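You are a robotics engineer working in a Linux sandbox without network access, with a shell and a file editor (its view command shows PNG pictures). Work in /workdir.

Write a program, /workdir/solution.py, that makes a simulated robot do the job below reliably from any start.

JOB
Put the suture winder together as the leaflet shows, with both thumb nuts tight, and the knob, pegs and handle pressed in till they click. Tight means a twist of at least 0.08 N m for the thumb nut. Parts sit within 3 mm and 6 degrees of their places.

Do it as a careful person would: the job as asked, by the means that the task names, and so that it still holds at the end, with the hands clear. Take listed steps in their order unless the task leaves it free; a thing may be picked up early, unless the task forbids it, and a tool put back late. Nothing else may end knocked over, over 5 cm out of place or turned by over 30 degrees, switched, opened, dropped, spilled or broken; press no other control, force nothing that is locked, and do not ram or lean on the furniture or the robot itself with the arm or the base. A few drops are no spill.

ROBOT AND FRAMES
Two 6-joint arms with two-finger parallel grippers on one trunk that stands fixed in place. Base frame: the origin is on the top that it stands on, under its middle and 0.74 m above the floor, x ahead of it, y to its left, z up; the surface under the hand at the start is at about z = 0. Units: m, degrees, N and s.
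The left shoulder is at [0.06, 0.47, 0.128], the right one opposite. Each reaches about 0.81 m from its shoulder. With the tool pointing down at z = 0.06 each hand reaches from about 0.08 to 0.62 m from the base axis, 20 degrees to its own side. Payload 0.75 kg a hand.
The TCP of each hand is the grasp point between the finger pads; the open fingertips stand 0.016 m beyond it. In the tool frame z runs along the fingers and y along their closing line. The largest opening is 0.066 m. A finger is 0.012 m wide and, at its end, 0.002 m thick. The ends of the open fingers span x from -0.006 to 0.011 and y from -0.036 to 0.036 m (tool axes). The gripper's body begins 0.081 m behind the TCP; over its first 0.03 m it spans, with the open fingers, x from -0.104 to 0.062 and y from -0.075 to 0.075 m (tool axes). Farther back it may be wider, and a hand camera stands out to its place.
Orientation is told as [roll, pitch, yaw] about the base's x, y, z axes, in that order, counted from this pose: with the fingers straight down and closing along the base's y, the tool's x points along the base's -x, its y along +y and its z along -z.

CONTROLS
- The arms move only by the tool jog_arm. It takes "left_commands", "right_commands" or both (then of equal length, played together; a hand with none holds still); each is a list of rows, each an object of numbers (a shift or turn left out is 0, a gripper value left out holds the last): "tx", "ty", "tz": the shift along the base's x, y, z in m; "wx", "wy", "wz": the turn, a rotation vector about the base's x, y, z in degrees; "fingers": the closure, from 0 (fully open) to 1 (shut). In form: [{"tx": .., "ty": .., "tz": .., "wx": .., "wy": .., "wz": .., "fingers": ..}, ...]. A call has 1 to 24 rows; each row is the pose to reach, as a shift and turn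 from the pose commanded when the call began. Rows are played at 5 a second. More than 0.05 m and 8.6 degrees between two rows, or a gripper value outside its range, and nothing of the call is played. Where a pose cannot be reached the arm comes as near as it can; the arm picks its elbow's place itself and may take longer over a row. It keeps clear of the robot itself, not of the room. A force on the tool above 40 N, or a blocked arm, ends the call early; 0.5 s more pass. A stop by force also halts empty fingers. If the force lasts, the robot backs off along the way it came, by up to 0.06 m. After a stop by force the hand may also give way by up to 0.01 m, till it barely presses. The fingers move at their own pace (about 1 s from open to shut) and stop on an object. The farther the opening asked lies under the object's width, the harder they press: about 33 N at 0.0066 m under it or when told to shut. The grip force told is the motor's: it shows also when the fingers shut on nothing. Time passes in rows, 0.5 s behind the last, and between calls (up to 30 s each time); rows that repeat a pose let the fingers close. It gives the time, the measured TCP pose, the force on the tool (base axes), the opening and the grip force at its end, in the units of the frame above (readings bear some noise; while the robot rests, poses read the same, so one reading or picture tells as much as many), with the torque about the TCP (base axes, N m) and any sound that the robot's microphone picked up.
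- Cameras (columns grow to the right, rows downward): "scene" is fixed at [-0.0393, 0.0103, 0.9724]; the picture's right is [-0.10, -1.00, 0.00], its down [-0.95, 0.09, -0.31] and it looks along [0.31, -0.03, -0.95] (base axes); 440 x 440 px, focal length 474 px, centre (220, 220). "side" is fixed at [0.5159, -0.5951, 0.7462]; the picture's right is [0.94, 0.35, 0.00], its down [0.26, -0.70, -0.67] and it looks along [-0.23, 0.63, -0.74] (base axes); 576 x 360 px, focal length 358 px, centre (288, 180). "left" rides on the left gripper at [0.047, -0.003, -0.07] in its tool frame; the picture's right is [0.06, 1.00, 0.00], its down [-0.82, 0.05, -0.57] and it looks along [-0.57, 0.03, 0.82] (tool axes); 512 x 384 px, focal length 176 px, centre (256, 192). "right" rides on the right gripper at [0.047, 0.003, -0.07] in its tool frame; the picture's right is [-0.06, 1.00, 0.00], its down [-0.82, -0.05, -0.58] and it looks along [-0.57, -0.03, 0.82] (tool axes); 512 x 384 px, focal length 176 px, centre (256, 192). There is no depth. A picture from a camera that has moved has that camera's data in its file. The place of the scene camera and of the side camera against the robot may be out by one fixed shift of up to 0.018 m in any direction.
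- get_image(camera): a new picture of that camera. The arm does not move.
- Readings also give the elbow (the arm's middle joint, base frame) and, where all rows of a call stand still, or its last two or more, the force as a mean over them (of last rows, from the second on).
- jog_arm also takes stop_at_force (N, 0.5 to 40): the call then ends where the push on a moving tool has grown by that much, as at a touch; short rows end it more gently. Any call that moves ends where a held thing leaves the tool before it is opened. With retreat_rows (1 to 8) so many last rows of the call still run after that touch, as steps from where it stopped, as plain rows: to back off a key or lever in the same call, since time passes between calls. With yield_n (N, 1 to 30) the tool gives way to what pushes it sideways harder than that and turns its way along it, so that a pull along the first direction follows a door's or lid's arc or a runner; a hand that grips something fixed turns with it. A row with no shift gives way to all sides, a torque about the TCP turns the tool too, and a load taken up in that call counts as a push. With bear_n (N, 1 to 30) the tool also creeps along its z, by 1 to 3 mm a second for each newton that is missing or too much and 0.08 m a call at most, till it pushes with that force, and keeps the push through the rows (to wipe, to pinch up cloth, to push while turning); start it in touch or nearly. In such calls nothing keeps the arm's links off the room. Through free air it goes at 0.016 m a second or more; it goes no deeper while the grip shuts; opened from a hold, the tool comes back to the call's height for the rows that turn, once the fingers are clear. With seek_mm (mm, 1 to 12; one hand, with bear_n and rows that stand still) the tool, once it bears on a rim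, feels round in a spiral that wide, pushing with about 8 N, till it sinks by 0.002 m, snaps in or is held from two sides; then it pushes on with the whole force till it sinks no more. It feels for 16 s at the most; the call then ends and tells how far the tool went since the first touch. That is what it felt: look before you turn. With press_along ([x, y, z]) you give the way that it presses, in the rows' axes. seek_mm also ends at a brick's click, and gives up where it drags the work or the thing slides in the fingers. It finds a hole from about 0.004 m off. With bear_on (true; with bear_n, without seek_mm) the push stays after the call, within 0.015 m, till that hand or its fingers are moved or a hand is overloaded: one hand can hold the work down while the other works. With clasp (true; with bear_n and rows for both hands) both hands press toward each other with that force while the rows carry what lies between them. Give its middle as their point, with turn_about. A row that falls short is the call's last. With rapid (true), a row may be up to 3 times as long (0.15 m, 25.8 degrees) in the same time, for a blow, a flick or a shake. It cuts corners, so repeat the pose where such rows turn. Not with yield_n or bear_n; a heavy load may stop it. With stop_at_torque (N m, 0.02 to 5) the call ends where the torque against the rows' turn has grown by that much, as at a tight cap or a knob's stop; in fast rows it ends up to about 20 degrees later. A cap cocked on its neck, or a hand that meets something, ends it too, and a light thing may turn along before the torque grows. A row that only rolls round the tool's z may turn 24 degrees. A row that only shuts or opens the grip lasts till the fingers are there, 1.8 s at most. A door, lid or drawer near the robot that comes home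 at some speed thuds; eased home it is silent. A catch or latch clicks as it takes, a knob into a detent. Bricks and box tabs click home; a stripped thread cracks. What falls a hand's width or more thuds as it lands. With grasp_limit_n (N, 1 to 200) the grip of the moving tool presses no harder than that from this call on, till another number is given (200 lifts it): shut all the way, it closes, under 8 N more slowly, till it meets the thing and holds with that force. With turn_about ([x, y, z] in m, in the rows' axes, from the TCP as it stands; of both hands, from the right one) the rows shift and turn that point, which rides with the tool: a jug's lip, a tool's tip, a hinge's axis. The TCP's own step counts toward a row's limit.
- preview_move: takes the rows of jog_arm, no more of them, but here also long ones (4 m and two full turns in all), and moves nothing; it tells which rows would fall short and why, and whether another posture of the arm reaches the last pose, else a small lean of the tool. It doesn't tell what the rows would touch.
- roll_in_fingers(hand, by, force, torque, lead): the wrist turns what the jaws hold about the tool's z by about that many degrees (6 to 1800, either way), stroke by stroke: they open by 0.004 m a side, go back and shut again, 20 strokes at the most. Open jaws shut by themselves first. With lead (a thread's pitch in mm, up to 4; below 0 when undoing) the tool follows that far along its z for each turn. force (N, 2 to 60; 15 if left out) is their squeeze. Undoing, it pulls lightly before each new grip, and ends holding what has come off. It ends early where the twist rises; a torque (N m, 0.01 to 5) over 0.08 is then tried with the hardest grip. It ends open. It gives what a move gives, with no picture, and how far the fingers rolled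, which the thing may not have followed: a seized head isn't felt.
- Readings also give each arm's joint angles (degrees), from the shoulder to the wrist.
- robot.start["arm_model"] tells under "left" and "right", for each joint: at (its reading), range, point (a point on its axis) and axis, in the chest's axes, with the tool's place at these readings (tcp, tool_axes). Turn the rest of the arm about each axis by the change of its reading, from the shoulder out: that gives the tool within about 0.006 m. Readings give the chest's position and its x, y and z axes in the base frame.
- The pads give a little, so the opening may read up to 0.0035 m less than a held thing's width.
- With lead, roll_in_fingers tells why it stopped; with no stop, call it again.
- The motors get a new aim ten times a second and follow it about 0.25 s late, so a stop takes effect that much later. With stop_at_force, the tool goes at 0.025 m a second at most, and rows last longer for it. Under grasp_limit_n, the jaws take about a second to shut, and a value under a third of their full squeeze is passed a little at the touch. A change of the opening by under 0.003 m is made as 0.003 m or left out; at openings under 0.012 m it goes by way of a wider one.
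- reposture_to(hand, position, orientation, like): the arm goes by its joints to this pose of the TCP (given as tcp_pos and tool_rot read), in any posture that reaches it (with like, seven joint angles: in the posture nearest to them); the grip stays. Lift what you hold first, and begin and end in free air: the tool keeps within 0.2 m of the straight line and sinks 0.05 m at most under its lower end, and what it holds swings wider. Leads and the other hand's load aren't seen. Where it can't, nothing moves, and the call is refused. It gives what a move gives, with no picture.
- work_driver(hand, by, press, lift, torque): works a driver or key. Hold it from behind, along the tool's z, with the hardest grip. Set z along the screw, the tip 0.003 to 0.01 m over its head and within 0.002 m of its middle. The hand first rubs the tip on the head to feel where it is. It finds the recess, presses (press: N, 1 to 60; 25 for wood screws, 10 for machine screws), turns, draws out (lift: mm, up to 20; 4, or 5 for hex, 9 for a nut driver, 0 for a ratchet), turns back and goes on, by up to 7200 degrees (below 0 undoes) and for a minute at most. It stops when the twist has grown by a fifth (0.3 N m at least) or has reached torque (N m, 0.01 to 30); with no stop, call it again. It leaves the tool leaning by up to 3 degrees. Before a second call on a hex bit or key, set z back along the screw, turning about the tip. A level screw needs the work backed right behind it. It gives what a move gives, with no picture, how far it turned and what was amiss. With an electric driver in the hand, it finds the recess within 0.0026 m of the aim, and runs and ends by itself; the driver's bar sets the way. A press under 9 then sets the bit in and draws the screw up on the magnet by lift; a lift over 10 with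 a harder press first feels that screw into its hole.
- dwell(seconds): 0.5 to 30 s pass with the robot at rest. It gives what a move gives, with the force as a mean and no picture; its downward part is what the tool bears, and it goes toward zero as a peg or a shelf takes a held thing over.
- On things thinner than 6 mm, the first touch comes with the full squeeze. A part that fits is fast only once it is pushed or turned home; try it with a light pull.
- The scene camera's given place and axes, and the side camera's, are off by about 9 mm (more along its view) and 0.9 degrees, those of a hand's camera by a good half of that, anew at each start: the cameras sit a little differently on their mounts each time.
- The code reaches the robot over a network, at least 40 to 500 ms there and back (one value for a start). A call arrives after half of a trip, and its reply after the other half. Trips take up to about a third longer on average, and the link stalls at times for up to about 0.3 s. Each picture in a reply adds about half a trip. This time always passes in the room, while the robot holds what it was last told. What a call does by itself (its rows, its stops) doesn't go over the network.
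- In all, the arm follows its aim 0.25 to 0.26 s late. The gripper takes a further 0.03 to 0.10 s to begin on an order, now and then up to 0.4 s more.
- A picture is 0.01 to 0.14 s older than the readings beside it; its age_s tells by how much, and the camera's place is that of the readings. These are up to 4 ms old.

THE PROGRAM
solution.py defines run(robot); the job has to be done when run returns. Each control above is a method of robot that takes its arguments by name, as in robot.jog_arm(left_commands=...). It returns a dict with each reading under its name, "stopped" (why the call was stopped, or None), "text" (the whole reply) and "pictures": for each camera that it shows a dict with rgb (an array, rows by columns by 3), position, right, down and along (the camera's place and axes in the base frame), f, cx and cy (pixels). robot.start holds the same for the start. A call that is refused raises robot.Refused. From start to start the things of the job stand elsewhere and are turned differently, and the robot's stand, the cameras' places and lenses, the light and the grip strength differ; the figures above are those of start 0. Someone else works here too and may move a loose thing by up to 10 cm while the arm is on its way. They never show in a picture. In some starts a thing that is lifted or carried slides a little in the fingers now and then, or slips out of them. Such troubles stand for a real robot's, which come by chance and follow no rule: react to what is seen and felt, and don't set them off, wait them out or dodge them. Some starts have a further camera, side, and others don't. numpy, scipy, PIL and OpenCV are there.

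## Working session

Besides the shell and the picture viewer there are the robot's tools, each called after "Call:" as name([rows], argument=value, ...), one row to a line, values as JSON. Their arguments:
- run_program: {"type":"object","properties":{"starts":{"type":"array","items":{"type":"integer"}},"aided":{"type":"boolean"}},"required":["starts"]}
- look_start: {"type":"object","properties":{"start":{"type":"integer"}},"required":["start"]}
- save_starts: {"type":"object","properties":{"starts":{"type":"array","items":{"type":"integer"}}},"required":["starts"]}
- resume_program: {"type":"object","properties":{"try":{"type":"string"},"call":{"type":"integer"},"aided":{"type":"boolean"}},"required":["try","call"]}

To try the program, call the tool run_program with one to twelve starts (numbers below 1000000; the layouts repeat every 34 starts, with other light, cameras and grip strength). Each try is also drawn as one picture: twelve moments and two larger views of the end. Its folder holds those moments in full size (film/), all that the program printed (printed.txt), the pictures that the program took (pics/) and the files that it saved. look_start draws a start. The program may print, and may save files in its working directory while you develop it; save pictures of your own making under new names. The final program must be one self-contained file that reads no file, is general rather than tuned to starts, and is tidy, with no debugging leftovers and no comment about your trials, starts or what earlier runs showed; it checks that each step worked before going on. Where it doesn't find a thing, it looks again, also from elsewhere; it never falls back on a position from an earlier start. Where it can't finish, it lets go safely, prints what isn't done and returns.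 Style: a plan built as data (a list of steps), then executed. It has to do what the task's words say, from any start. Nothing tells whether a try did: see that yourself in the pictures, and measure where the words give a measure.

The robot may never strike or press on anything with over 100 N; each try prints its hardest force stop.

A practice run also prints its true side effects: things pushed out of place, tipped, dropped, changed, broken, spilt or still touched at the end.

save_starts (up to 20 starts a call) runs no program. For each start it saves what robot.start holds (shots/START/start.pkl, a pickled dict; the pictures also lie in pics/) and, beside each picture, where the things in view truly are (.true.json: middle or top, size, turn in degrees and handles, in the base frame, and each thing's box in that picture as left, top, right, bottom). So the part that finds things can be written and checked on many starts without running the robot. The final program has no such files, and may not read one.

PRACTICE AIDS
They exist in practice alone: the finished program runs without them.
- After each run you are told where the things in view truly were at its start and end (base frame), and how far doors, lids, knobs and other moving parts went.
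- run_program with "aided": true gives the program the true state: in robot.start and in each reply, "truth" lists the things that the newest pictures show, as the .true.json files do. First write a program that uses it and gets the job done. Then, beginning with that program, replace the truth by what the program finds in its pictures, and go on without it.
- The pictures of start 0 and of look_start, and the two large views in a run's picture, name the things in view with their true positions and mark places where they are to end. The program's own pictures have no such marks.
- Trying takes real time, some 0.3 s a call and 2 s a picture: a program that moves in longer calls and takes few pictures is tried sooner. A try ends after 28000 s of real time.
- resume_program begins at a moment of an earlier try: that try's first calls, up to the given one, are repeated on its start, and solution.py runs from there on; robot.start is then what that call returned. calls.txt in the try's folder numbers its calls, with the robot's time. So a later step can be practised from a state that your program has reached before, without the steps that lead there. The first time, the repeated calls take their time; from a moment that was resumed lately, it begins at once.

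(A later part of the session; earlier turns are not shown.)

```bash
cd /workdir && sed -n 1,520p final.py
```

```text
"""Assembles the suture winder with two soft arms, guided by the hand cameras."""
import functools
import itertools
from dataclasses import dataclass

import cv2
import numpy as np
from scipy.sparse.csgraph import dijkstra
from scipy.spatial import ConvexHull, cKDTree
from scipy.spatial.distance import cdist
from scipy.spatial.transform import Rotation

MM = 1e-3
DEG = np.pi / 180
EX, EY, EZ = np.eye(3)


# ---------------------------------------------------------------- rigid motions

def turn(vector):
    """Rotation matrix of a rotation vector (radians)."""
    return cv2.Rodrigues(np.asarray(vector, float).reshape(3, 1))[0]


def turn_vector(rotation):
    return Rotation.from_matrix(rotation).as_rotvec()


def about(axis, angle):
    """Rotation matrices about a coordinate axis (0, 1 or 2), for one angle or an array of them."""
    out = np.zeros(np.shape(angle) + (3, 3))
    i, j = (axis + 1) % 3, (axis + 2) % 3
    out[..., axis, axis] = 1
    out[..., i, i] = out[..., j, j] = np.cos(angle)
    out[..., j, i] = np.sin(angle)
    out[..., i, j] = -np.sin(angle)
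    return out


def rx(angle):
    return about(0, angle)


def ry(angle):
    return about(1, angle)


def rz(angle):
    return about(2, angle)


def pose(position=(0, 0, 0), rotation=np.eye(3)):
    out = np.zeros(np.broadcast_shapes(np.shape(position)[:-1], np.shape(rotation)[:-2]) + (4, 4))
    out[..., :3, :3], out[..., :3, 3], out[..., 3, 3] = rotation, position, 1
    return out


def at_mm(x, y, z, rotation=np.eye(3)):
    return pose(np.array([x, y, z]) * MM, rotation)


def inverse(frame):
    return pose(-frame[:3, :3].T @ frame[:3, 3], frame[:3, :3].T)


def carry(frame, points):
    if frame.ndim > 2:
        return points @ frame[..., :3, :3].swapaxes(-1, -2) + frame[..., None, :3, 3]
    return np.asarray(points) @ frame[:3, :3].T + frame[:3, 3]


def nudged(frame, six):
    """The frame shifted by six[:3] and turned about its own origin by six[3:]."""
    return pose(frame[:3, 3] + six[:3], turn(six[3:]) @ frame[:3, :3])


def difference(frame, reference):
    """The shift and turn that nudge reference into frame."""
    return np.r_[frame[:3, 3] - reference[:3, 3], turn_vector(frame[:3, :3] @ reference[:3, :3].T)]


def shifted(frame, shift):
    return pose(frame[..., :3, 3] + shift, frame[..., :3, :3])


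def norm(vector):
    return float(np.linalg.norm(vector))


def norm_of(vectors):
    return np.linalg.norm(vectors, axis=-1)


def unit(vector):
    return np.asarray(vector, float) / max(norm(vector), 1e-12)


def wrap(angle):
    return (angle + np.pi) % (2 * np.pi) - np.pi


def heading(vector):
    return float(np.arctan2(vector[1], vector[0]))


def angle_between(a, b):
    return float(np.arctan2(norm(np.cross(a, b)), np.dot(a, b)))


def align(a, b):
    """The least rotation that takes direction a to direction b."""
    axis = np.cross(a, b)
    if norm(axis) < 1e-9:
        axis = np.cross(a, EX if abs(a[0]) < 0.9 * norm(a) else EY)
    return turn(unit(axis) * angle_between(a, b))


def crossing(vector):
    """The matrix that takes the cross product with a vector."""
    return np.cross(np.eye(3), vector)


def both(rotation):
    """Turns the shift and the turn of a nudge alike."""
    return np.kron(np.eye(2), rotation)


def spread_of(shift, tilt):
    """Covariance of a nudge from its spreads in mm and degrees, each one number or one for each axis."""
    return np.diag(np.r_[np.broadcast_to(shift, 3) * MM, np.broadcast_to(tilt, 3) * DEG] ** 2)


# ---------------------------------------------------------------- paints

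# Mean and spread of (log brightness, log red/green, log blue/green), with the table's colour as the reference.
TABLE_COLOUR = np.array([140.0, 172.0, 155.0])
PAINTS = {
    "any": ((4.9, -0.05, 0.0), (0.5, 0.5, 0.5)),
    "mask": ((3.7, -0.04, -0.03), (0.4, 0.1, 0.1)),
    "finger": ((3.7, -0.06, -0.04), (0.33, 0.08, 0.08)),
    "table": ((4.9, -0.19, -0.1), (0.33, 0.05, 0.05)),
    "blue": ((4.35, -0.15, 0.3), (0.3, 0.07, 0.09)),
    "navy": ((3.95, -0.22, 0.35), (0.35, 0.09, 0.1)),
    "white": ((5.1, 0.0, -0.01), (0.3, 0.045, 0.05)),
    "gloss": ((5.0, -0.06, -0.03), (0.35, 0.1, 0.1)),
    "paper": ((5.0, 0.0, -0.02), (0.35, 0.05, 0.06)),
    "red": ((4.25, 0.88, -0.12), (0.35, 0.2, 0.11)),
    "brass": ((4.25, 0.18, -0.9), (0.33, 0.12, 0.24)),
    "glare": ((5.4, 0.04, -0.35), (0.2, 0.07, 0.25)),
    "yellow": ((4.25, 0.0, -1.15), (0.42, 0.07, 0.28)),
    "wood": ((4.65, 0.22, -0.33), (0.33, 0.06, 0.08)),
    "black": ((3.85, -0.02, -0.04), (0.38, 0.1, 0.13)),
    "steel": ((4.7, -0.03, -0.07), (0.42, 0.13, 0.16)),
    "print": ((4.75, -0.02, -0.05), (0.3, 0.07, 0.07)),
    "white hole": ((4.1, 0.02, -0.03), (0.4, 0.06, 0.07)),
    "red hole": ((3.1, 0.95, -0.05), (0.35, 0.22, 0.12)),
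    "brass hole": ((3.4, 0.08, -0.92), (0.27, 0.13, 0.2)),
    "wood hole": ((3.6, 0.28, -0.42), (0.42, 0.09, 0.12)),
    "navy hole": ((3.3, -0.2, 0.2), (0.4, 0.12, 0.18)),
}
PAINT = {name: number for number, name in enumerate(PAINTS)}
PAINT_MEAN, PAINT_SPREAD = np.array(list(PAINTS.values())).swapaxes(0, 1)


# ---------------------------------------------------------------- solids and their outlines

LINE, CIRCLE, FLANK = range(3)


def hull(paint, points):
    """Convex solid through points (mm)."""
    return [("hull", paint, np.array(points, float) * MM)]


def box(paint, xs, ys, zs, rounding=0.0):
    corners = []
    for signs in itertools.product((0, 1), repeat=3):
        corner = np.array([span[s] for span, s in zip((xs, ys, zs), signs)], float)
        inward = rounding * (1 - 2 * np.array(signs))
        ways = np.vstack([np.eye(3), (1 - np.eye(3)) / np.sqrt(2)])
        corners += list(corner + inward * (1 - ways)) if rounding else [corner]
    return hull(paint, corners)


def lathe(paint, profile, at=(0, 0, 0), axis=EZ):
    """Stack of cones through a profile of (radius, height) in mm."""
    at, axis = np.array(at, float), np.array(axis, float)
    return [("cone", paint, ((at + h0 * axis) * MM, axis, (h1 - h0) * MM, r0 * MM, r1 * MM))
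            for (r0, h0), (r1, h1) in zip(profile, profile[1:]) if h1 > h0]


def disc(paint, radius, at, axis=EZ):
    """A round patch on a face, such as the mouth of a hole."""
    return lathe(paint, [(radius, 0), (radius, 0.03)], at, axis)


class Shape:
    """A union of convex solids that can be hit by rays and can list the edges a camera may see."""

    def __init__(self, solids):
        self.solids = solids
        planes, starts, hull_paints, cones, cone_paints, edges, extent = [], [], [], [], [], [], []
        for kind, paint, data in solids:
            paint = PAINT[paint]
            if kind == "hull":
                mesh = ConvexHull(data)
                starts.append(len(planes))
                planes += list(np.unique(mesh.equations.round(7), axis=0))
                hull_paints.append(paint)
                extent += list(data)
                edges += [(LINE, paint, 0, 0, *data[a], *data[b], *EX, *EY) for a, b in self.creases(mesh)]
                continue
            foot, axis, length, r0, r1 = data
            head = foot + axis * length
            across = unit(np.cross(axis, EY if abs(axis[1]) < 0.9 else EX))
            frame = (*across, *np.cross(axis, across))
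            cones.append((*foot, *axis, length, r0, (r1 - r0) / length))
            cone_paints.append(paint)
            extent += [end + s * r * np.sqrt(1 - axis.clip(-1, 1) ** 2) for end, r in ((foot, r0), (head, r1))
                       for s in (-1, 1)]
            edges.append((CIRCLE, paint, r1, r1, *head, *head, *frame))
            if length > 0.2 * MM:
                edges.append((CIRCLE, paint, r0, r0, *foot, *foot, *frame))
                edges += [(FLANK + side, paint, r0, r1, *foot, *head, *frame) for side in (0, 1)]
        self.planes, self.starts = np.array(planes, np.float32), starts
        self.cones = np.array(cones)
        self.paints = np.array(hull_paints + cone_paints)
        edges = np.array(edges)
        self.edges = edges[np.sort(np.unique(edges.round(7), axis=0, return_index=True)[1])]
        self.low, self.high = np.min(extent, 0), np.max(extent, 0)
        self.middle, self.radius = (self.low + self.high) / 2, norm(self.high - self.low) / 2

    @staticmethod
    def creases(mesh):
        found = set()
        for face, corners in enumerate(mesh.simplices):
            for k, other in enumerate(mesh.neighbors[face]):
                if mesh.equations[face, :3] @ mesh.equations[other, :3] < 0.998:
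                    found.add(tuple(sorted(np.delete(corners, k))))
        return sorted(found)

    @functools.cache
    def skin(self, spacing):
        """Points on the solids' faces, about `spacing` apart, and the paint of each."""
        points, paints = [], []
        for kind, paint, data in self.solids:
            if kind == "hull":
                found = []
                for a, b, c in data[ConvexHull(data).simplices]:
                    count = int(max(norm(a - b), norm(b - c), norm(c - a)) / spacing) + 2
                    u, v = np.mgrid[:count, :count].reshape(2, -1, 1) / (count - 1)
                    found.append((a + u * (b - a) + v * (c - a))[(u + v)[:, 0] < 1.001])
            else:
                foot, axis, length, r0, r1 = data
                corners, found = np.array([(0, 0), (r0, 0), (r1, length), (0, length)]), []
                for a, b in zip(corners, corners[1:]):
                    for radius, height in np.linspace(a, b, int(norm(b - a) / spacing) + 2):
                        angles = np.linspace(0, 2 * np.pi, int(2 * np.pi * radius / spacing) + 2)
                        ring = rz(angles) @ [radius, 0, height]
                        found.append(foot + ring @ align(EZ, axis).T)
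            points.append(np.vstack(found))
            paints += [PAINT[paint]] * len(points[-1])
        points = np.vstack(points)
        distinct = np.unique((points / (0.75 * spacing)).round(), axis=0, return_index=True)[1]
        return points[distinct], np.array(paints)[distinct]

    def hit(self, origin, rays):
        """Depth and paint where each ray from origin first meets the shape (depth inf for a miss)."""
        depths = []
        with np.errstate(all="ignore"):
            if self.starts:
                slope = rays.astype(np.float32) @ self.planes[:, :3].T
                cross = -(self.planes[:, :3] @ origin.astype(np.float32) + self.planes[:, 3]) / slope
                enter = np.maximum.reduceat(np.where(slope < 0, cross, 0), self.starts, axis=1)
                leave = np.minimum.reduceat(np.where(slope >= 0, cross, np.inf), self.starts, axis=1)
                depths.append(np.where((enter < leave) & (enter > 0), enter, np.inf))
            if len(self.cones):
                start, axis = origin - self.cones[:, :3], self.cones[:, 3:6]
                length, r0, taper = self.cones[:, 6:].T
                height, climb = (start * axis).sum(1), rays @ axis.T
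                radius, growth = r0 + taper * height, taper * climb
                a = (rays ** 2).sum(1)[:, None] - climb ** 2 - growth ** 2
                b = rays @ start.T - height * climb - radius * growth
                c = (start ** 2).sum(1) - height ** 2 - radius ** 2
                root = np.sqrt(b * b - a * c)
                first, second = (-b - root) / a, (-b + root) / a
                low, high = -height / climb, (length - height) / climb
                enter = np.maximum(np.minimum(low, high), np.where((a > 0) | (growth > 0), first, -np.inf))
                leave = np.minimum(np.maximum(low, high), np.where((a > 0) | (growth < 0), second, np.inf))
                depths.append(np.where((enter < leave) & (enter > 0), enter, np.inf))
        depths = np.hstack(depths)
        nearest = depths.argmin(1)
        return depths[np.arange(len(rays)), nearest], self.paints[nearest]

    def sample(self, eye, step):
        """Edge number, angle and run of points about `step` radians apart as seen from eye."""
        kind, r0, r1 = self.edges[:, 0], self.edges[:, 2], self.edges[:, 3]
        foot, head, across, beside = np.split(self.edges[:, 4:], 4, axis=1)
        run, to_eye = head - foot, eye - foot
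        length = np.linalg.norm(run, axis=1) + 1e-12
        along = (to_eye * run).sum(1) / length
        distance = np.linalg.norm(to_eye - run * (along / length).clip(0, 1)[:, None], axis=1)
        u, v = (to_eye * across).sum(1), (to_eye * beside).sum(1)
        grazing = (r0 + (r1 - r0) / length * along) / (np.hypot(u, v) + 1e-12)
        flank = np.arctan2(v, u) + np.where(kind == FLANK, 1, -1) * np.arccos(grazing.clip(-1, 1))
        count = np.where(kind == CIRCLE, np.maximum(12, 2 * np.pi * r0 / (step * distance)),
                         np.minimum(length / (step * distance) + 0.5, 70)).astype(int)
        count[(kind >= FLANK) & (abs(grazing) >= 1)] = 0
        edge = np.repeat(np.arange(len(count)), count)
        share = (np.arange(len(edge)) - np.repeat(np.cumsum(count) - count, count) + 0.5) / count[edge]
        return edge, np.where(kind[edge] == CIRCLE, 2 * np.pi * share, flank[edge]), share

    def points(self, edge, angle, share):
        """Places and tangents of sampled edge points."""
        rows = self.edges[edge]
        r0, r1 = rows[:, 2:3], rows[:, 3:4]
        foot, head, across, beside = np.split(rows[:, 4:], 4, axis=1)
        cos, sin, share = np.cos(angle)[:, None], np.sin(angle)[:, None], share[:, None]
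        radial = cos * across + sin * beside
        tangent = np.where(rows[:, :1] == CIRCLE, cos * beside - sin * across, head - foot + (r1 - r0) * radial)
        return foot + share * (head - foot) + (r0 + share * (r1 - r0)) * radial, tangent


class Balls:
    """Balls (x, y, z, radius) that hide whatever is behind them."""

    middle, radius = np.zeros(3), np.inf

    def __init__(self, balls):
        self.balls = balls

    def hit(self, origin, rays):
        middles, squares = self.balls[:, :3] - origin, (rays ** 2).sum(1)[:, None]
        along = rays @ middles.T
        inside = along ** 2 - squares * ((middles ** 2).sum(1) - self.balls[:, 3] ** 2)
        depth = np.where((inside > 0) & (along > 0), along / squares, np.inf).min(1)
        return depth, np.full(len(rays), PAINT["mask"])


# ---------------------------------------------------------------- pictures and edges in them

EDGE_NOISE = 0.3


def hue(rgb):
    """Log brightness and two log colour ratios: the ratios hardly change in a shadow."""
    logs = np.log(np.maximum(rgb, 0) + 10.0)
    return np.stack([logs.mean(-1), logs[..., 0] - logs[..., 1], logs[..., 2] - logs[..., 1]], -1)


def misfit(hues, paint):
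    """Squared distance, in spreads, of hues from what a paint looks like."""
    return np.square((hues - PAINT_MEAN[paint]) / PAINT_SPREAD[paint]).sum(-1)


def gleaming_misfit(hues, paint):
    """The misfit, allowing for brass that mirrors the light."""
    return np.minimum(misfit(hues, paint), np.where(paint == PAINT["brass"], misfit(hues, PAINT["glare"]) + 2, np.inf))


DISTINCT = misfit(PAINT_MEAN[:, None], np.arange(len(PAINTS))) > 1
DISTINCT = DISTINCT | DISTINCT.T
DISTINCT[PAINT["steel"], PAINT["finger"]] = DISTINCT[PAINT["finger"], PAINT["steel"]] = False
DISTINCT[PAINT["mask"]] = DISTINCT[:, PAINT["mask"]] = False


class Picture:
    def __init__(self, data):
        self.rgb = np.asarray(data["rgb"], np.float32)
        self.f, self.centre = float(data["f"]), np.array([data["cx"], data["cy"]]) - 0.5
        self.size = np.array(self.rgb.shape[1::-1])
        axes = np.array([data["right"], data["down"], data["along"]]).T
        self.told = pose(data["position"], Rotation.from_matrix(axes).as_matrix())
        self.smooth = cv2.GaussianBlur(self.rgb, (0, 0), 0.6)

    def balance(self, gains):
        self.smooth = self.smooth * np.float32(gains)

    def project(self, points):
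        return points[..., :2] / np.maximum(points[..., 2:], 1e-3) * self.f + self.centre

    def rays(self, pixels):
        flat = (np.asarray(pixels, float) - self.centre) / self.f
        return np.concatenate([flat, np.ones_like(flat[..., :1])], -1)

    def inside(self, pixels, margin):
        return ((pixels > margin) & (pixels < self.size - 1 - margin)).all(-1)

    def colours(self, pixels):
        pixels = pixels.astype(np.float32)
        return cv2.remap(self.smooth, pixels[..., 0], pixels[..., 1], cv2.INTER_CUBIC,
                         borderMode=cv2.BORDER_REPLICATE)


def edge_contrast(picture, shape, frame, lowest):
    """How much a picture changes across a shape's edges above some height, whatever the colours are."""
    points, tangents = shape.points(*shape.sample(inverse(frame)[:3, 3], 2 / picture.f))
    pixels = picture.project(carry(frame, points))
    run = picture.project(carry(frame, points + 1e-3 * tangents)) - pixels
    normals = run[:, ::-1] * [1, -1] / (norm_of(run)[:, None] + 1e-12)
    sides = picture.colours(pixels[:, None] + np.array([[-0.7], [0.7]]) * normals[:, None])
    return norm_of(sides[:, 0] - sides[:, 1])[points[:, 2] > lowest].mean()


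def cast(bodies, rays):
    """Depth and paint seen along rays; bodies are (shape, pose in the camera's frame)."""
    depth, paint = np.full(len(rays), np.inf), np.full(len(rays), PAINT["any"])
    lengths = np.linalg.norm(rays, axis=1)
    for shape, frame in bodies:
        middle = carry(frame, shape.middle)
        near = np.flatnonzero((np.linalg.norm(np.cross(rays, middle), axis=1) < shape.radius * lengths))
        if len(near):
            found, colour = shape.hit(inverse(frame)[:3, 3], rays[near] @ frame[:3, :3])
            first = found < depth[near]
            depth[near[first]], paint[near[first]] = found[first], colour[first]
    return depth, paint


class Outline:
    """Points on a body's visible edges between two paints, with the picture's edges found near each."""

    CLEAR = 1.8

    def __init__(self, picture, shape, frame, bodies, reach, spacing=3.0):
        self.picture = picture
        self.key = shape.sample(inverse(frame)[:3, 3], spacing / picture.f)
        self.points, tangents = shape.points(*self.key)
        seen = carry(frame, self.points)
        self.pixels = picture.project(seen)
        tangents = tangents / np.linalg.norm(tangents, axis=1, keepdims=True)
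        run = picture.project(seen + 1e-4 * tangents @ frame[:3, :3].T) - self.pixels
        self.normals = run[:, ::-1] * [1, -1] / (np.linalg.norm(run, axis=1, keepdims=True) + 1e-12)
        self.sides = np.zeros((len(seen), 2), int)
        self.keep((seen[:, 2] > 0.015) & picture.inside(self.pixels, 4))
        for offset in (0.15, self.CLEAR):
            probes = self.pixels[:, None] + np.array([-offset, offset])[:, None] * self.normals[:, None]
            depth, paint = (a.reshape(-1, 2) for a in cast(bodies, picture.rays(probes).reshape(-1, 3)))
            if offset < 1:
                own = shape.edges[self.key[0], 1:2] == paint
                gap = depth - carry(frame, self.points)[:, 2:]
                self.sides = paint
                self.keep(DISTINCT[tuple(paint.T)] & (own & (abs(gap) < 3 * MM)).any(1) & (gap > -3 * MM).all(1))
            else:
                self.keep((paint == self.sides).all(1))
        self.found = self.search(reach) if len(self.points) else np.zeros((0, 3))

    def keep(self, chosen):
        self.key = tuple(part[chosen] for part in self.key)
        self.points, self.pixels = self.points[chosen], self.pixels[chosen]
        self.normals, self.sides = self.normals[chosen], self.sides[chosen]

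    def search(self, reach):
        """Offsets along each normal of up to three edges with the right colours on both sides."""
        steps = np.arange(-np.ceil(reach) - 3, np.ceil(reach) + 3.1, 0.5)
        line = self.pixels[:, None] + steps[:, None] * self.normals[:, None]
        beside = 0.8 * self.normals[:, None, ::-1] * [1, -1]
        profile = sum(self.picture.colours(line + k * beside) for k in (-1, 0, 1)) / 3
        before, after = profile[:, :-8], profile[:, 8:]
        jump = np.linalg.norm(after - before, axis=2)
        slope = np.linalg.norm(profile[:, 5:-3] - profile[:, 3:-5], axis=2)
        first, second = self.sides[:, :1], self.sides[:, 1:]
        a, b = hue(before), hue(after)
        misfits = np.array([gleaming_misfit(a, first), gleaming_misfit(b, second)])
        swapped = gleaming_misfit(a, second) + gleaming_misfit(b, first) - misfits.sum(0)
        good = (misfits.max(0) < 22) & (swapped > 2) & (jump > 0.1 * np.linalg.norm(before + after + 60, axis=2) / 2)
        left, middle, right = slope[:, :-2], slope[:, 1:-1], slope[:, 2:]
        score = np.where((middle > left) & (middle >= right) & good[:, 1:-1] & (middle > 0.2 * jump[:, 1:-1]),
                         middle * np.minimum(swapped[:, 1:-1], 30), 0)
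        place = steps[5:-5] + 0.25 * (left - right) / np.minimum(left - 2 * middle + right, -1e-6)
        best = np.argsort(-score, axis=1)[:, :3]
        score, place = np.take_along_axis(score, best, 1), np.take_along_axis(place, best, 1)
        return np.where(score > 0.3 * score[:, :1] + 1e-9, place, 1e3)

    def offsets(self, frame):
        """How far along its normal each point lies, with the body at frame, from where it was sampled."""
        return ((self.picture.project(carry(frame, self.points)) - self.pixels) * self.normals).sum(1)

    def errors(self, offsets):
        gaps = offsets[:, None] - self.found
        return np.take_along_axis(gaps, abs(gaps).argmin(1)[:, None], 1)[:, 0]

    def slopes(self, frame):
        """Change of each offset with a nudge of the frame."""
        seen = carry(frame, self.points)
        push = np.c_[self.normals, -(self.normals * seen[:, :2]).sum(1) / seen[:, 2]] * self.picture.f / seen[:, 2:]
        return np.c_[push, np.cross(seen - frame[:3, 3], push)]

    def weights(self):
        """Points on one edge share their error, so a long edge counts for less than its points."""
        return self.sharpness() / (1 + np.bincount(self.key[0])[self.key[0]] / 6) / EDGE_NOISE ** 2

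    def sharpness(self):
        """Steel and glossy sides mirror what is around them, so their edges say little."""
        return np.where(np.isin(self.sides, (PAINT["steel"], PAINT["gloss"])).any(1), 0.08, 1)


@dataclass
class Fit:
    frame: np.ndarray
    information: np.ndarray
    pull: np.ndarray
    points: int
    share: float
    plain_share: float


def fit(picture, shape, expected, covariance, others):
    """The pose near the expected one (camera axes) at which the shape's outline lies on the picture's edges."""
    values, vectors = np.linalg.eigh(covariance)
    spread = vectors * np.sqrt(values.clip(1e-14))
    guesses = np.random.default_rng(0).normal(size=(200, 6)) * np.linspace(0, 1.6, 200)[:, None]
    depth = max(norm(carry(expected, shape.middle)) - 0.5 * shape.radius, 0.06)
    blur = (norm(spread[:3]) + norm(spread[3:]) * (shape.radius + norm(shape.middle))) * picture.f / depth
    reach, step, frame = float(np.clip(1.5 * blur, 3, 30)), np.zeros(6), expected
    for attempt in range(6):
        outline = Outline(picture, shape, frame, others + [(shape, frame)], reach)
        if len(outline.points) < 8:
            return Fit(expected, np.zeros((6, 6)), np.zeros(6), 0, 0, 0)
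        slopes, weights = outline.slopes(frame) @ spread, outline.weights()
```

```bash
cd /workdir && sed -n 520,1080p final.py
```

```text
        def errors_at(steps):
            gaps = ((steps - step) @ slopes.T)[..., None] - outline.found
            return np.take_along_axis(gaps, abs(gaps).argmin(-1)[..., None], -1)[..., 0]

        def costs_at(steps, scale):
            return (weights * (1 - 1 / (1 + (errors_at(steps) / scale) ** 2))).sum(1) * 0.5 + (steps ** 2).sum(1)

        steps = guesses[np.argsort(costs_at(guesses, reach / 4))[:10]] if attempt == 0 else step[None]
        for scale in np.geomspace(max(reach / 3, 1), 0.6, 7):
            errors = errors_at(steps)
            trust = weights / (1 + (errors / scale) ** 2) ** 2
            normal = slopes.T @ (trust[..., None] * slopes) + np.eye(6)
            steps = steps - np.linalg.solve(normal, ((trust * errors) @ slopes + steps)[..., None])[..., 0]
        best = costs_at(steps, 0.7).argmin()
        errors, trust, moved = errors_at(steps)[best], trust[best], abs(slopes @ (steps[best] - step)).max()
        step = steps[best]
        frame = nudged(expected, spread @ step)
        if reach <= 3 and moved < 1.5:
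            break
        reach = float(np.clip(moved / 2, 3, max(3, reach * 0.7)))
    slopes = outline.slopes(frame)
    information = slopes.T @ (trust[:, None] * slopes)
    pull = information @ spread @ step - slopes.T @ (trust * errors)
    close = abs(errors) < 0.8
    return Fit(frame, information, pull, len(errors), np.average(close, weights=outline.sharpness()), close.mean())


# ---------------------------------------------------------------- what the things look like (mm)

PLATE_TOP = 14.2
STUDS = ((30.3, -35.1), (92.85, 11.75))
POST = (-88.0, -58.3)
CHEEKS = (-88.0, 25.0, 67.0)
CHEEK_FACE = 18.6
BLOCK_HOLES = (-45.0, 0.0, 45.0)
PEG_CIRCLE, HANDLE_CIRCLE = 29.0, 26.0


def base_solids():
    x, y, z = CHEEKS
    solids = box("blue", (-145, 145), (-82.5, 82.5), (0, PLATE_TOP), 3)
    solids += box("white", (-35.1, 55.5), (49.9, 66.2), (PLATE_TOP, PLATE_TOP + 0.2))
    for stud in STUDS:
        solids += lathe("brass", [(9, PLATE_TOP), (9, 18)], (*stud, 0))
        solids += lathe("steel", [(3.95, 18), (3.95, 45.6), (3, 45.6), (3, 56.7), (2, 57.7)], (*stud, 0))
    solids += lathe("navy", [(7, PLATE_TOP), (7, 52)], (*POST, 0)) + disc("white", 7, (*POST, 52))
    solids += lathe("steel", [(2.9, 52), (2.9, 77), (1.9, 78)], (*POST, 0))
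    for side in (-1, 1):
        faces = (x + side * 12.45, x + side * CHEEK_FACE)
        solids += hull("navy", [(face, y + end * half, height) for face in faces for end in (-1, 1)
                                for half, height in ((20, PLATE_TOP), (20, 70), (11, 80))])
        solids += disc("navy hole", 4.4, (faces[0], y, z), -side * EX)
        solids += disc("navy hole", 4.4, (faces[1], y, z), side * EX)
        solids += box("black", (x - 12.45, x + 12.45), sorted((y + side * 25.5, y + side * 32.8)), (PLATE_TOP, 23.2))
    return solids


def rest_solids():
    solids = box("wood", (-85, 85), (-85, 85), (0, 9.8), 1.5) + box("wood", (-3, 1), (-62.5, -37.5), (9.8, 18))
    for side in (-1, 1):
        solids += box("wood", sorted((side * 12.8, side * 20.2)), (0, 80), (9.8, 33.8))
        for xs, y, top in (((-61, -43), -50, 17.2), ((40, 57), -49.5, 15)):
            solids += box("wood", xs, sorted((y + side * 10.8, y + side * 14.9)), (9.8, top))
    return solids


def block_solids():
    corners = [(sx * x, sy * y, z) for x, y in ((67.5, 17), (66.6, 19.1), (64.5, 20))
               for sx in (-1, 1) for sy in (-1, 1) for z in (0, 18)]
    return hull("wood", corners) + [solid for x in BLOCK_HOLES for solid in disc("wood hole", 4.3, (x, 0, 18))]


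def leaflet_solids():
    """A tent card with three dark pictures; the rest of its print is masked."""
    def patch(paint, corners, proud):
        return hull(paint, [(x, 0.578 * z - 97 - proud + y, z) for x, z in corners for y in (0, 1)])

    def oblong(xs, zs):
        return list(itertools.product(xs, zs))

    return (patch("paper", oblong((-210, 210), (2, 265)), 0)
            + hull("mask", [(x, y, z) for x in (-205, 205) for y, z in ((-85, 0), (96, 0), (58, 258))])
            + patch("mask", oblong((-202, 202), (80, 261)), 0.3) + patch("mask", oblong((-135, -60), (28, 80)), 0.9)
            + patch("blue", [(-195, 187), (-180, 206), (-103, 193), (-112, 171)], 0.6)
            + patch("blue", [(-163, 37), (-138, 60), (-37, 43), (-54, 19)], 0.6)
            + patch("blue", oblong((41, 162), (15, 73)), 0.6) + patch("mask", oblong((95, 158), (17, 64)), 0.9))


def reel_solids():
    solids = lathe("yellow", [(38.6, 3), (38.6, 18)])
    for side in (-1, 1):
        middle, axis = np.array([0, 0, 10.5]), side * EZ
        solids += lathe("black", [(43.6, 7.5), (44.4, 8.3), (44.4, 9.65), (43.6, 10.45)], middle, axis)
        solids += disc("print", 38.4, middle + 10.45 * axis, axis) + disc("mask", 13, middle + 10.48 * axis, axis)
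    return solids


def bored(paint, radius, height):
    return disc(paint, radius, (0, 0, height)) + disc(paint, radius, (0, 0, 0), -EZ)


def wheel_solids(paint, rim, holes, hole_radius):
    """A disc with the given profile of its rim, a hub, and holes."""
    solids = lathe(paint, rim + [(12.8, 13), (12.8, 27), (12, 28)]) + bored(paint + " hole", 4.1, 28)
    return solids + [solid for x in holes for solid in disc(paint + " hole", hole_radius, (x, 0, 13))]


# A part's z is its axis: it goes into its place with the end at z = 0 first.
SHAPES = {name: Shape(solids) for name, solids in {
    "table": box("table", (-800, 1000), (-900, 900), (-10, 0)),
    "base": base_solids(),
    "rest": rest_solids(),
    "block": block_solids(),
    "leaflet": leaflet_solids(),
    "reel": reel_solids(),
    "axle": (lathe("steel", [(1.5, 0), (3.9, 3), (3.9, 53)])
             + lathe("black", [(11.3, 53), (12, 53.7), (12, 68.3), (11.3, 69)])),
    "knob": lathe("red", [(11.3, 0), (12, 0.7), (12, 15.7), (9.7, 18)]) + disc("red hole", 4.2, (0, 0, 0), -EZ),
    "roller": (lathe("gloss", [(11.5, 0), (12, 0.5), (12, 6.5), (10, 10), (12, 13.5), (12, 19.3)])
               + lathe("white", [(12, 19.3), (12, 19.5), (11.5, 20)]) + bored("white hole", 3.25, 20)),
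    "winding wheel": wheel_solids("white", [(40, 0), (41, 1), (41, 12), (40, 13)], (-PEG_CIRCLE, PEG_CIRCLE), 3.75),
    "crank wheel": (wheel_solids("red", [(35, 0), (35.9, 1), (35.9, 2.5), (35, 2.5), (35, 10.5), (35.9, 10.5),
                                         (35.9, 12), (35, 13)], (HANDLE_CIRCLE,), 3.25)
                    + lathe("black", [(35.6, 2.5), (35.6, 10.5)])),
    "nut": lathe("brass", [(10.2, 0), (11, 0.8), (11, 11.2), (10.2, 12)]) + bored("any", 3.1, 12),
    "peg": lathe("steel", [(2.9, 0), (3.5, 0.6), (3.5, 61.4), (2.9, 62)]),
    "handle": (lathe("steel", [(2.4, 0), (3, 0.6), (3, 11.5)])
               + lathe("black", [(5.8, 11.5), (7.6, 16), (7.6, 42.3), (5.9, 44)])),
}.items()}


# ---------------------------------------------------------------- the gripper (tool axes)

FULL_OPENING = 0.066
FINGERTIP = np.array([3.0, 0, 16.0]) * MM


def finger_solids(side, opening=0.0):
    """One finger: its sharp end, and a mask for the rest."""
    tip = [(x, y, 16) for x in (-1.9, 8) for y in (0.16, 1.95)]
    waist = [(x, y, -25.9) for x in (-16.9, 16.4) for y in (4.25, 20.3)]
    root = [(x, y, -24) for x in (-17.5, 17) for y in (3, 21)]
    root += [(x, y, z) for x, z in ((-32, -60), (28.5, -42), (30.5, -72)) for y in (6, 26)]
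    return [solid for paint, points in (("finger", tip + waist), ("mask", root))
            for solid in hull(paint, np.add(points, (0, opening / 2 / MM, 0)) * (1, side, 1))]


@functools.lru_cache(64)
def fingers_at(opening):
    return Shape(finger_solids(1, opening) + finger_solids(-1, opening))


# ---------------------------------------------------------------- the arms' links and joints

SIDES = {"left": 1, "right": -1}
SHOULDERS = {hand: np.array([0.06, 0.47 * side, 0.1282]) for hand, side in SIDES.items()}
UPPER_ARM, FOREARM, WRIST = np.array([0.06, 0, 0.3]), 0.3, 0.2
JOINT_AXES = (2, 1, 1, 2, 1, 2)
LOWEST = np.radians([-170, -60, 24, -150, 14, -168])
HIGHEST = np.radians([170, 68, 160, 150, 121, 168])
TOOL_DOWN = np.diag([-1.0, 1.0, -1.0])


def chain(hand, joints):
    """Points on the six joint axes, the axes, and the tool's pose; joints may be a stack of postures."""
    joints = np.asarray(joints)
    point, rotation = np.broadcast_to(SHOULDERS[hand], joints.shape[:-1] + (3,)), np.eye(3)
    points, axes = [], []
    for k, (axis, link) in enumerate(zip(JOINT_AXES, (0 * EZ, UPPER_ARM, 0 * EZ, FOREARM * EZ, 0 * EZ, WRIST * EZ))):
        rotation = rotation @ about(axis, joints[..., k])
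        points.append(point)
        axes.append(rotation[..., axis])
        point = point + rotation @ link
    return np.stack(points, -2), np.stack(axes, -2), pose(point, rotation)


def forward(hand, joints):
    return chain(hand, joints)[2]


def jacobian(hand, joints, point=None):
    """Velocity of a point that rides with the tool, and the tool's turn, for each joint's turn."""
    points, axes, tool = chain(hand, joints)
    return np.vstack([np.cross(axes, (tool[:3, 3] if point is None else point) - points).T, axes.T])


def backward(hand, tool):
    """The elbow-up posture for a tool pose, or for a stack of them; NaN beyond the arm's reach."""
    wrist = tool[..., :3, 3] - WRIST * tool[..., :3, 2] - SHOULDERS[hand]
    upper, bend = norm(UPPER_ARM), np.arctan2(UPPER_ARM[0], UPPER_ARM[2])
    span = np.linalg.norm(wrist, axis=-1)
    waist = np.arctan2(wrist[..., 1], wrist[..., 0])
    with np.errstate(invalid="ignore"):
        shoulder = (np.arccos(wrist[..., 2] / span) - bend
                    - np.arccos((upper ** 2 + span ** 2 - FOREARM ** 2) / (2 * upper * span)))
        elbow = np.pi + bend - np.arccos((upper ** 2 + FOREARM ** 2 - span ** 2) / (2 * upper * FOREARM))
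    left = (rz(waist) @ ry(shoulder + elbow)).swapaxes(-1, -2) @ tool[..., :3, :3]
    return np.stack([waist, shoulder, elbow, np.arctan2(left[..., 1, 2], left[..., 0, 2]),
                     np.arccos(left[..., 2, 2].clip(-1, 1)), np.arctan2(left[..., 2, 1], -left[..., 2, 0])], -1)


def leeway(joints):
    """How far (radians) a posture is from the nearest joint limit; negative if it can't be taken."""
    return np.nan_to_num(np.minimum(joints - LOWEST, HIGHEST - joints).min(-1), nan=-1)


def filled(radius, xs, ys, zs):
    """Balls (x, y, z, radius in m) that fill a box given in mm."""
    spans = [np.linspace(low + 0.7 * radius, high - 0.7 * radius, max(1, round((high - low) / radius)))
             for low, high in (xs, ys, zs)]
    return np.array([(*middle, radius) for middle in itertools.product(*spans)]) * MM


def finger_balls():
    tip = Shape(finger_solids(1)[:1]).skin(3.5 * MM)[0]
    tip = tip[(tip[:, 2] > 0) | (np.arange(len(tip)) % 3 == 0)]
    return np.vstack([np.c_[tip, (FINGERTIP[2] - tip[:, 2]) / 20], filled(12, (-26, 26), (5, 25), (-81, -28))])


FINGER_BALLS = finger_balls()
BODY_BALLS = np.vstack([filled(20, (-26, 26), (-78, 78), (-118, -77)), filled(20, (-108, -30), (-28, 28), (-135, -77)),
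                        filled(16, (30, 66), (-18, 18), (-95, -55)), filled(32, (-40, 40), (-36, 36), (-215, -111))])


def hand_balls(opening):
    finger = FINGER_BALLS + [0, opening / 2, 0, 0]
    return np.vstack([finger, finger * [1, -1, 1, 1], BODY_BALLS])


UPPER_ARM_BALLS = np.array([(0, 0, z, 36) for z in range(90, 270, 30)] + [(0, y, 292, 22) for y in (-36, 0, 36)]
                           + [(60, 0, 300, 58)]) * MM


def arm_balls(hand, joints, in_hand):
    """Middles and radii of balls that cover the arm and the given balls (tool axes) in its hand."""
    points, _, tool = chain(hand, joints)
    upper = pose(points[..., 1, :], rz(joints[..., 0]) @ ry(joints[..., 1]))
    elbow, wrist = points[..., 2:3, :], points[..., 4:5, :]
    forearm = elbow + np.linspace(0, 1, 9)[1:, None] * (wrist - elbow)
    middles = np.concatenate([carry(tool, in_hand[:, :3]), carry(upper, UPPER_ARM_BALLS[:, :3]), forearm], -2)
    return middles, np.r_[in_hand[:, 3], UPPER_ARM_BALLS[:, 3], np.full(8, 0.045)]


class Obstacles:
    """Surface points of things and, as balls, the fixtures and the other arm."""

    FIXTURES = np.array([(0, 0, z, 0.06 if z < 0.1 else 0.045) for z in np.arange(0.02, 0.8, 0.03)]
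                        + [(-0.08, 0, z, 0.07) for z in np.arange(0.38, 0.8, 0.05)])
    FEET = np.array([(x + dx, y, z, radius) for x, y, _ in SHOULDERS.values()
                     for dx, z, radius in ((0, -0.16, 0.2), (0, 0.06, 0.075), (0, 0.12, 0.075), (-0.14, 0, 0.08))])
    WALLS = np.array([(-0.36, -0.568), (0.715, 0.568)])

    def __init__(self, points, other_arm=np.zeros((0, 4))):
        sparse = points[np.unique((points / 0.008).round() @ [1e6, 1e3, 1], return_index=True)[1]]
        self.fine, self.coarse = (cKDTree(p, balanced_tree=False, compact_nodes=False) for p in (points, sparse))
        self.balls = np.vstack([self.FIXTURES, other_arm])

    def gaps(self, middles, radii, far=0.02):
        """The least gap, up to `far`, between each set of balls and anything else."""
        big = radii > 0.011
        walls = np.minimum(middles[..., :2] - self.WALLS[0], self.WALLS[1] - middles[..., :2]).min(-1)
        near = np.minimum(middles[..., 2], radii + 4 * (walls - radii))
        for tree, own in ((self.fine, ~big), (self.coarse, big & (radii < 0.025)), (self.coarse, radii >= 0.025)):
            if own.any():
                found = tree.query(middles[..., own, :], distance_upper_bound=radii[own].max() + far)[0]
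                near[..., own] = np.minimum(near[..., own], found)
        gaps = np.minimum((near - radii).min(-1), far)
        some = big | (np.arange(len(radii)) % 16 == 0)
        for balls, own in ((self.balls, some), (self.FEET, some & (radii < 0.035))):
            apart = cdist(middles[..., own, :].reshape(-1, 3), balls[:, :3]) - balls[:, 3]
            gaps = np.minimum(gaps, (apart.min(1).reshape(*np.shape(gaps), -1) - radii[own]).min(-1))
        return gaps


# ---------------------------------------------------------------- where everything is believed to be

class Belief:
    """A Kalman filter over the arms' joint errors, the cameras' mounts and the things' poses."""

    def __init__(self):
        self.unknowns, self.covariance = [], np.zeros((0, 0))

    def add(self, unknown, covariance):
        unknown.slot = slice(len(self.covariance), len(self.covariance) + 6)
        self.unknowns.append(unknown)
        self.covariance = np.pad(self.covariance, (0, 6))
        self.reset(unknown, covariance)

    def reset(self, unknown, covariance, kept=0.0):
        """Scales down what is known of one unknown and adds new doubt."""
        self.covariance[unknown.slot] *= kept
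        self.covariance[:, unknown.slot] *= kept
        self.covariance[unknown.slot, unknown.slot] += covariance

    def sensitivity(self, node, viewer):
        """Change of a node's pose in the viewer's axes with every unknown."""
        origin = node.frame()[:3, 3]
        return both(viewer.frame()[:3, :3].T) @ (node.motion(origin) - viewer.motion(origin))

    def doubt(self, node, viewer):
        slopes = self.sensitivity(node, viewer)
        return slopes @ self.covariance @ slopes.T

    def update(self, node, viewer, found, noise=spread_of(0.1, 0.05)):
        slopes = self.sensitivity(node, viewer)
        shared = self.covariance @ slopes.T
        gain = shared @ np.linalg.inv(np.eye(6) + found.information @ (slopes @ shared + noise))
        self.covariance -= gain @ found.information @ shared.T
        self.covariance = (self.covariance + self.covariance.T) / 2
        step = gain @ found.pull
        for unknown in self.unknowns:
            unknown.correct(step[unknown.slot])


class JointErrors:
    def __init__(self, belief, covariance):
        self.angles = np.zeros(6)
        belief.add(self, covariance)

    def correct(self, step):
        self.angles += step


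class Node:
    """A pose relative to a parent: another node, an arm's tool, or None for the robot's base frame."""

    def __init__(self, belief, parent, local, covariance):
        self.belief, self.parent, self.local = belief, parent, local
        belief.add(self, covariance)

    def parent_frame(self):
        return self.parent.frame() if self.parent else np.eye(4)

    def frame(self):
        return self.parent_frame() @ self.local

    def correct(self, step):
        self.local = nudged(self.local, step)

    def motion(self, point):
        """Shift of a point that rides with this node, and the node's turn, for each unknown."""
        out = self.parent.motion(point) if self.parent else np.zeros((6, len(self.belief.covariance)))
        out[:, self.slot] += self.own_motion(point, self.parent_frame())
        return out

    def own_motion(self, point, parent_frame):
        lever = np.eye(6)
        lever[:3, 3:] = -crossing(point - (parent_frame @ self.local)[:3, 3])
        return lever @ both(parent_frame[:3, :3])


class Thing(Node):
    def __init__(self, belief, name, kind):
        super().__init__(belief, None, np.eye(4), np.zeros((6, 6)))
        self.name, self.kind, self.looks, self.letdowns = name, kind, 0, []
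        self.known, self.ends_known, self.seat = False, False, None
        self.reversible = kind in ("roller", "nut", "peg")

    @property
    def shape(self):
        return SHAPES[self.kind]

    def middle(self):
        return carry(self.frame(), self.shape.middle)

    def end_for_end(self, frame):
        return frame @ pose(2 * self.shape.middle, rx(np.pi))

    def letdowns_at(self, frame):
        """How often a hand has set out for the thing at about this pose since it was last taken."""
        return sum(norm(carry(frame, self.shape.middle) - spot) < 0.016 for spot in self.letdowns)

    def put(self, parent, frame, covariance):
        """Takes the thing to be at frame and to go with parent; the doubt is in the parent's axes."""
        self.parent, self.known = parent, True
        self.local = inverse(self.parent_frame()) @ frame
        self.belief.reset(self, np.zeros((6, 6)))
        self.loosen(covariance)

    def loosen(self, covariance):
        """Adds doubt about the thing's middle and about its turn round that."""
        lever = np.eye(6)
        lever[:3, 3:] = crossing(self.local[:3, :3] @ self.shape.middle)
        self.belief.reset(self, lever @ covariance @ lever.T, kept=1.0)

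    def points(self):
        return carry(self.frame(), self.shape.skin(0.008 if self.kind == "leaflet" else 0.003)[0])


# ---------------------------------------------------------------- moving an arm

ROW_KEYS = ("tx", "ty", "tz", "wx", "wy", "wz")
JOINT_ERRORS = np.diag(np.radians([1.0, 0.8, 0.8, 2.0, 2.0, 2.0]) ** 2)
JOINT_PLAY = np.diag(np.radians([0.05, 0.05, 0.07, 0.1, 0.1, 0.07]) ** 2)
MOUNT_ERRORS = spread_of((5, 4, 6), 0.35)
STIFFNESS = np.array([140.0, 550.0, 450.0, 50.0, 90.0, 12.0])


class Trouble(Exception):
    """A step didn't work out; the text says how."""


class Stopped(Trouble):
    """A move ended early."""


def call(robot, control, **arguments):
    try:
        return getattr(robot, control)(**arguments)
    except robot.Refused as refusal:
        raise Stopped(f"the robot refused {control} ({refusal})") from refusal


def within_reach(hand, postures):
    if not np.isfinite(postures).all():
        raise Trouble(f"the {hand} arm can't reach there")
    return postures


def read_pose(reply, hand):
    rotation = Rotation.from_euler("xyz", reply[hand + "_tool_rot"], degrees=True).as_matrix()
    return pose(reply[hand + "_tcp_pos"], rotation @ TOOL_DOWN)


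def usual_lags(hand, joints):
    """How far each joint's aim must lead it to turn it backward and forward, against friction and weight."""
    points, _, tool = chain(hand, joints)
    reach = np.hypot(*(0.4 * points[2] + 0.35 * points[4] + 0.25 * tool[:3, 3] - SHOULDERS[hand])[:2])
    return np.radians([[-0.2, -0.9 - 5.2 * reach, -0.85, -0.2, -0.2, -0.25], [0.2, -0.3, 0.0, 0.2, 0.1, 0.25]])


class Arm:
    """One arm: what it reads, what it was told, and where its tool truly is."""

    def __init__(self, robot, hand, belief):
        self.robot, self.hand, self.belief = robot, hand, belief
        self.errors, self.play = JointErrors(belief, JOINT_ERRORS), JointErrors(belief, JOINT_PLAY)
        self.joints = self.aim = backward(hand, read_pose(robot.start, hand))
        self.opening = robot.start[hand + "_opening"]
        self.told_mount = inverse(read_pose(robot.start, hand)) @ Picture(robot.start["pictures"][hand]).told
        self.camera = Node(belief, self, self.told_mount, MOUNT_ERRORS)
        self.fingers = Node(belief, self, np.eye(4), np.zeros((6, 6)))
        self.extra_lags = np.zeros((2, 6))
        self.gains, self.trail = np.ones(3), []
        self.partner, self.held, self.held_width, self.clicks = None, None, 0.0, 0
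        self.reply, self.force, self.twist = robot.start, np.zeros(3), 0.0

    def forget(self):
        self.camera.local = self.told_mount
        self.belief.reset(self.errors, JOINT_ERRORS)
        self.belief.reset(self.camera, MOUNT_ERRORS)

    def posture(self):
        """The true joint angles."""
        return self.joints + self.errors.angles + self.play.angles

    def frame(self):
        return forward(self.hand, self.posture())

    def motion(self, point):
        out = np.zeros((6, len(self.belief.covariance)))
        out[:, self.errors.slot] = out[:, self.play.slot] = jacobian(self.hand, self.posture(), point)
        return out

    def balls(self, opening=None):
        """Balls, in tool axes, that cover the hand and what it holds."""
        balls = hand_balls(self.opening if opening is None else opening)
        if self.held:
            points = carry(self.held.local, self.held.shape.skin(0.008)[0])
            balls = np.vstack([balls, np.c_[points, np.full(len(points), 0.002)]])
        return balls

    def moved_to(self, joints):
        kept = np.exp(-abs(joints - self.joints).sum() / (25 * DEG) - 0.05)
        self.play.angles *= kept
        self.belief.reset(self.play, (1 - kept ** 2) * JOINT_PLAY, kept)
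        self.joints = joints

    def read(self, reply, aim):
        """Takes in a call's reply and what the call commanded."""
        self.moved_to(backward(self.hand, read_pose(reply, self.hand)))
        self.reply, self.opening, self.aim = reply, reply[self.hand + "_opening"], aim
        self.force, self.twist = np.array(reply[self.hand + "_force"]), reply[self.hand + "_ft_torque"][2]
        self.clicks += any(word in str(reply.get("heard", "")) for word in ("snap", "click"))

    def check_hold(self, reply):
        if self.held and (self.opening < 0.4 * self.held_width or "left the tool" in str(reply["stopped"])):
            thing = self.release()
            thing.put(None, pose(thing.middle() * [1, 1, 0]) @ resting(thing.kind), ON_TABLE)
            raise Trouble(f"the {thing.name} slipped out of the {self.hand} hand")

    def release(self):
        thing, self.held = self.held, None
        thing.put(None, thing.frame(), spread_of(1.5, 2))
        return thing

    def lags(self):
        return usual_lags(self.hand, self.joints) + self.extra_lags

    def still(self):
        """The aim at which the arm neither sinks nor rises."""
        return self.joints + self.lags().mean(0)

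    def take_aim(self, aim):
        """Sets the command outright, by the joints."""
        tool = forward(self.hand, within_reach(self.hand, aim))
        angles = Rotation.from_matrix(tool[:3, :3] @ TOOL_DOWN).as_euler("xyz", degrees=True)
        self.read(call(self.robot, "reposture_to", hand=self.hand, position=tool[:3, 3].tolist(),
                       orientation=angles.tolist(), like=list(self.reply[self.hand + "_joint angles"])), aim)

    def settle(self, reply):
        """Stops and the robot's own routines shift the command by an unknown amount: sets one that holds still."""
        self.read(reply, self.aim)
        self.take_aim(self.still())

    def act(self, tool, **options):
        """Calls one of the robot's own routines."""
        reply = call(self.robot, tool, **options)
        for arm in (self, self.partner)[:1 + ("passed its limit" in str(reply["stopped"]))]:
            arm.settle(reply)
        self.check_hold(reply)

    def rows(self, aims, opening=None):
        start = forward(self.hand, self.aim)
        rows = [dict(zip(ROW_KEYS, (difference(tool, start) / np.repeat([1, DEG], 3)).tolist()))
                for tool in forward(self.hand, within_reach(self.hand, aims))]
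        if opening is not None:
            for row in rows:
                row["fingers"] = float(np.clip(1 - opening / FULL_OPENING, 0, 1))
        return rows

    def paced(self, aims, pace):
        """Aims along the way through the given ones, with no more than `pace` metres of travel for each row."""
        way = np.vstack([self.aim, aims])
        fine = np.vstack([np.linspace(a, b, 12, endpoint=False) for a, b in zip(way, way[1:])] + [way[-1]])
        tools = forward(self.hand, fine)
        turns = Rotation.from_matrix(tools[1:, :3, :3] @ tools[:-1, :3, :3].swapaxes(1, 2)).magnitude()
        shifts = np.linalg.norm(np.diff(tools[:, :3, 3], axis=0), axis=1)
        swings = abs(np.diff(fine, axis=0) / [1, 1, 1, 1.3, 1.3, 1.3]).max(1)
        run = np.r_[0, np.cumsum(np.max([shifts / pace, turns / (7 * DEG), swings / (6 * DEG)], 0) + 1e-9)]
        marks = np.linspace(0, run[-1], int(np.ceil(run[-1])) + 1)[1:]
        return np.stack([np.interp(marks, run, column) for column in fine.T], -1)

    def jog(self, aims, opening=None, rows=18, **options):
        """Plays one row for each aim, up to `rows` in a call; gives the reason if it is stopped."""
        for batch in np.array_split(aims, int(np.ceil(len(aims) / rows))):
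            if stopped := jog_together({self: batch}, opening, **options):
                return stopped
        return None

    def aims_for(self, postures):
        """Aims that lead the joints through true postures, allowing for their lag."""
        joints = np.asarray(postures) - self.errors.angles - self.play.angles
        lag, aims = self.aim - self.joints, []
        for before, after in zip(np.vstack([self.joints, joints]), joints):
            low, high = usual_lags(self.hand, after) + self.extra_lags
            share = (abs(after - before) / (0.08 * DEG)).clip(0, 1) ** 2
            lag = lag + share * (np.where(after > before, high, low) - lag)
            aims.append(after + lag)
        return np.array(aims)
```

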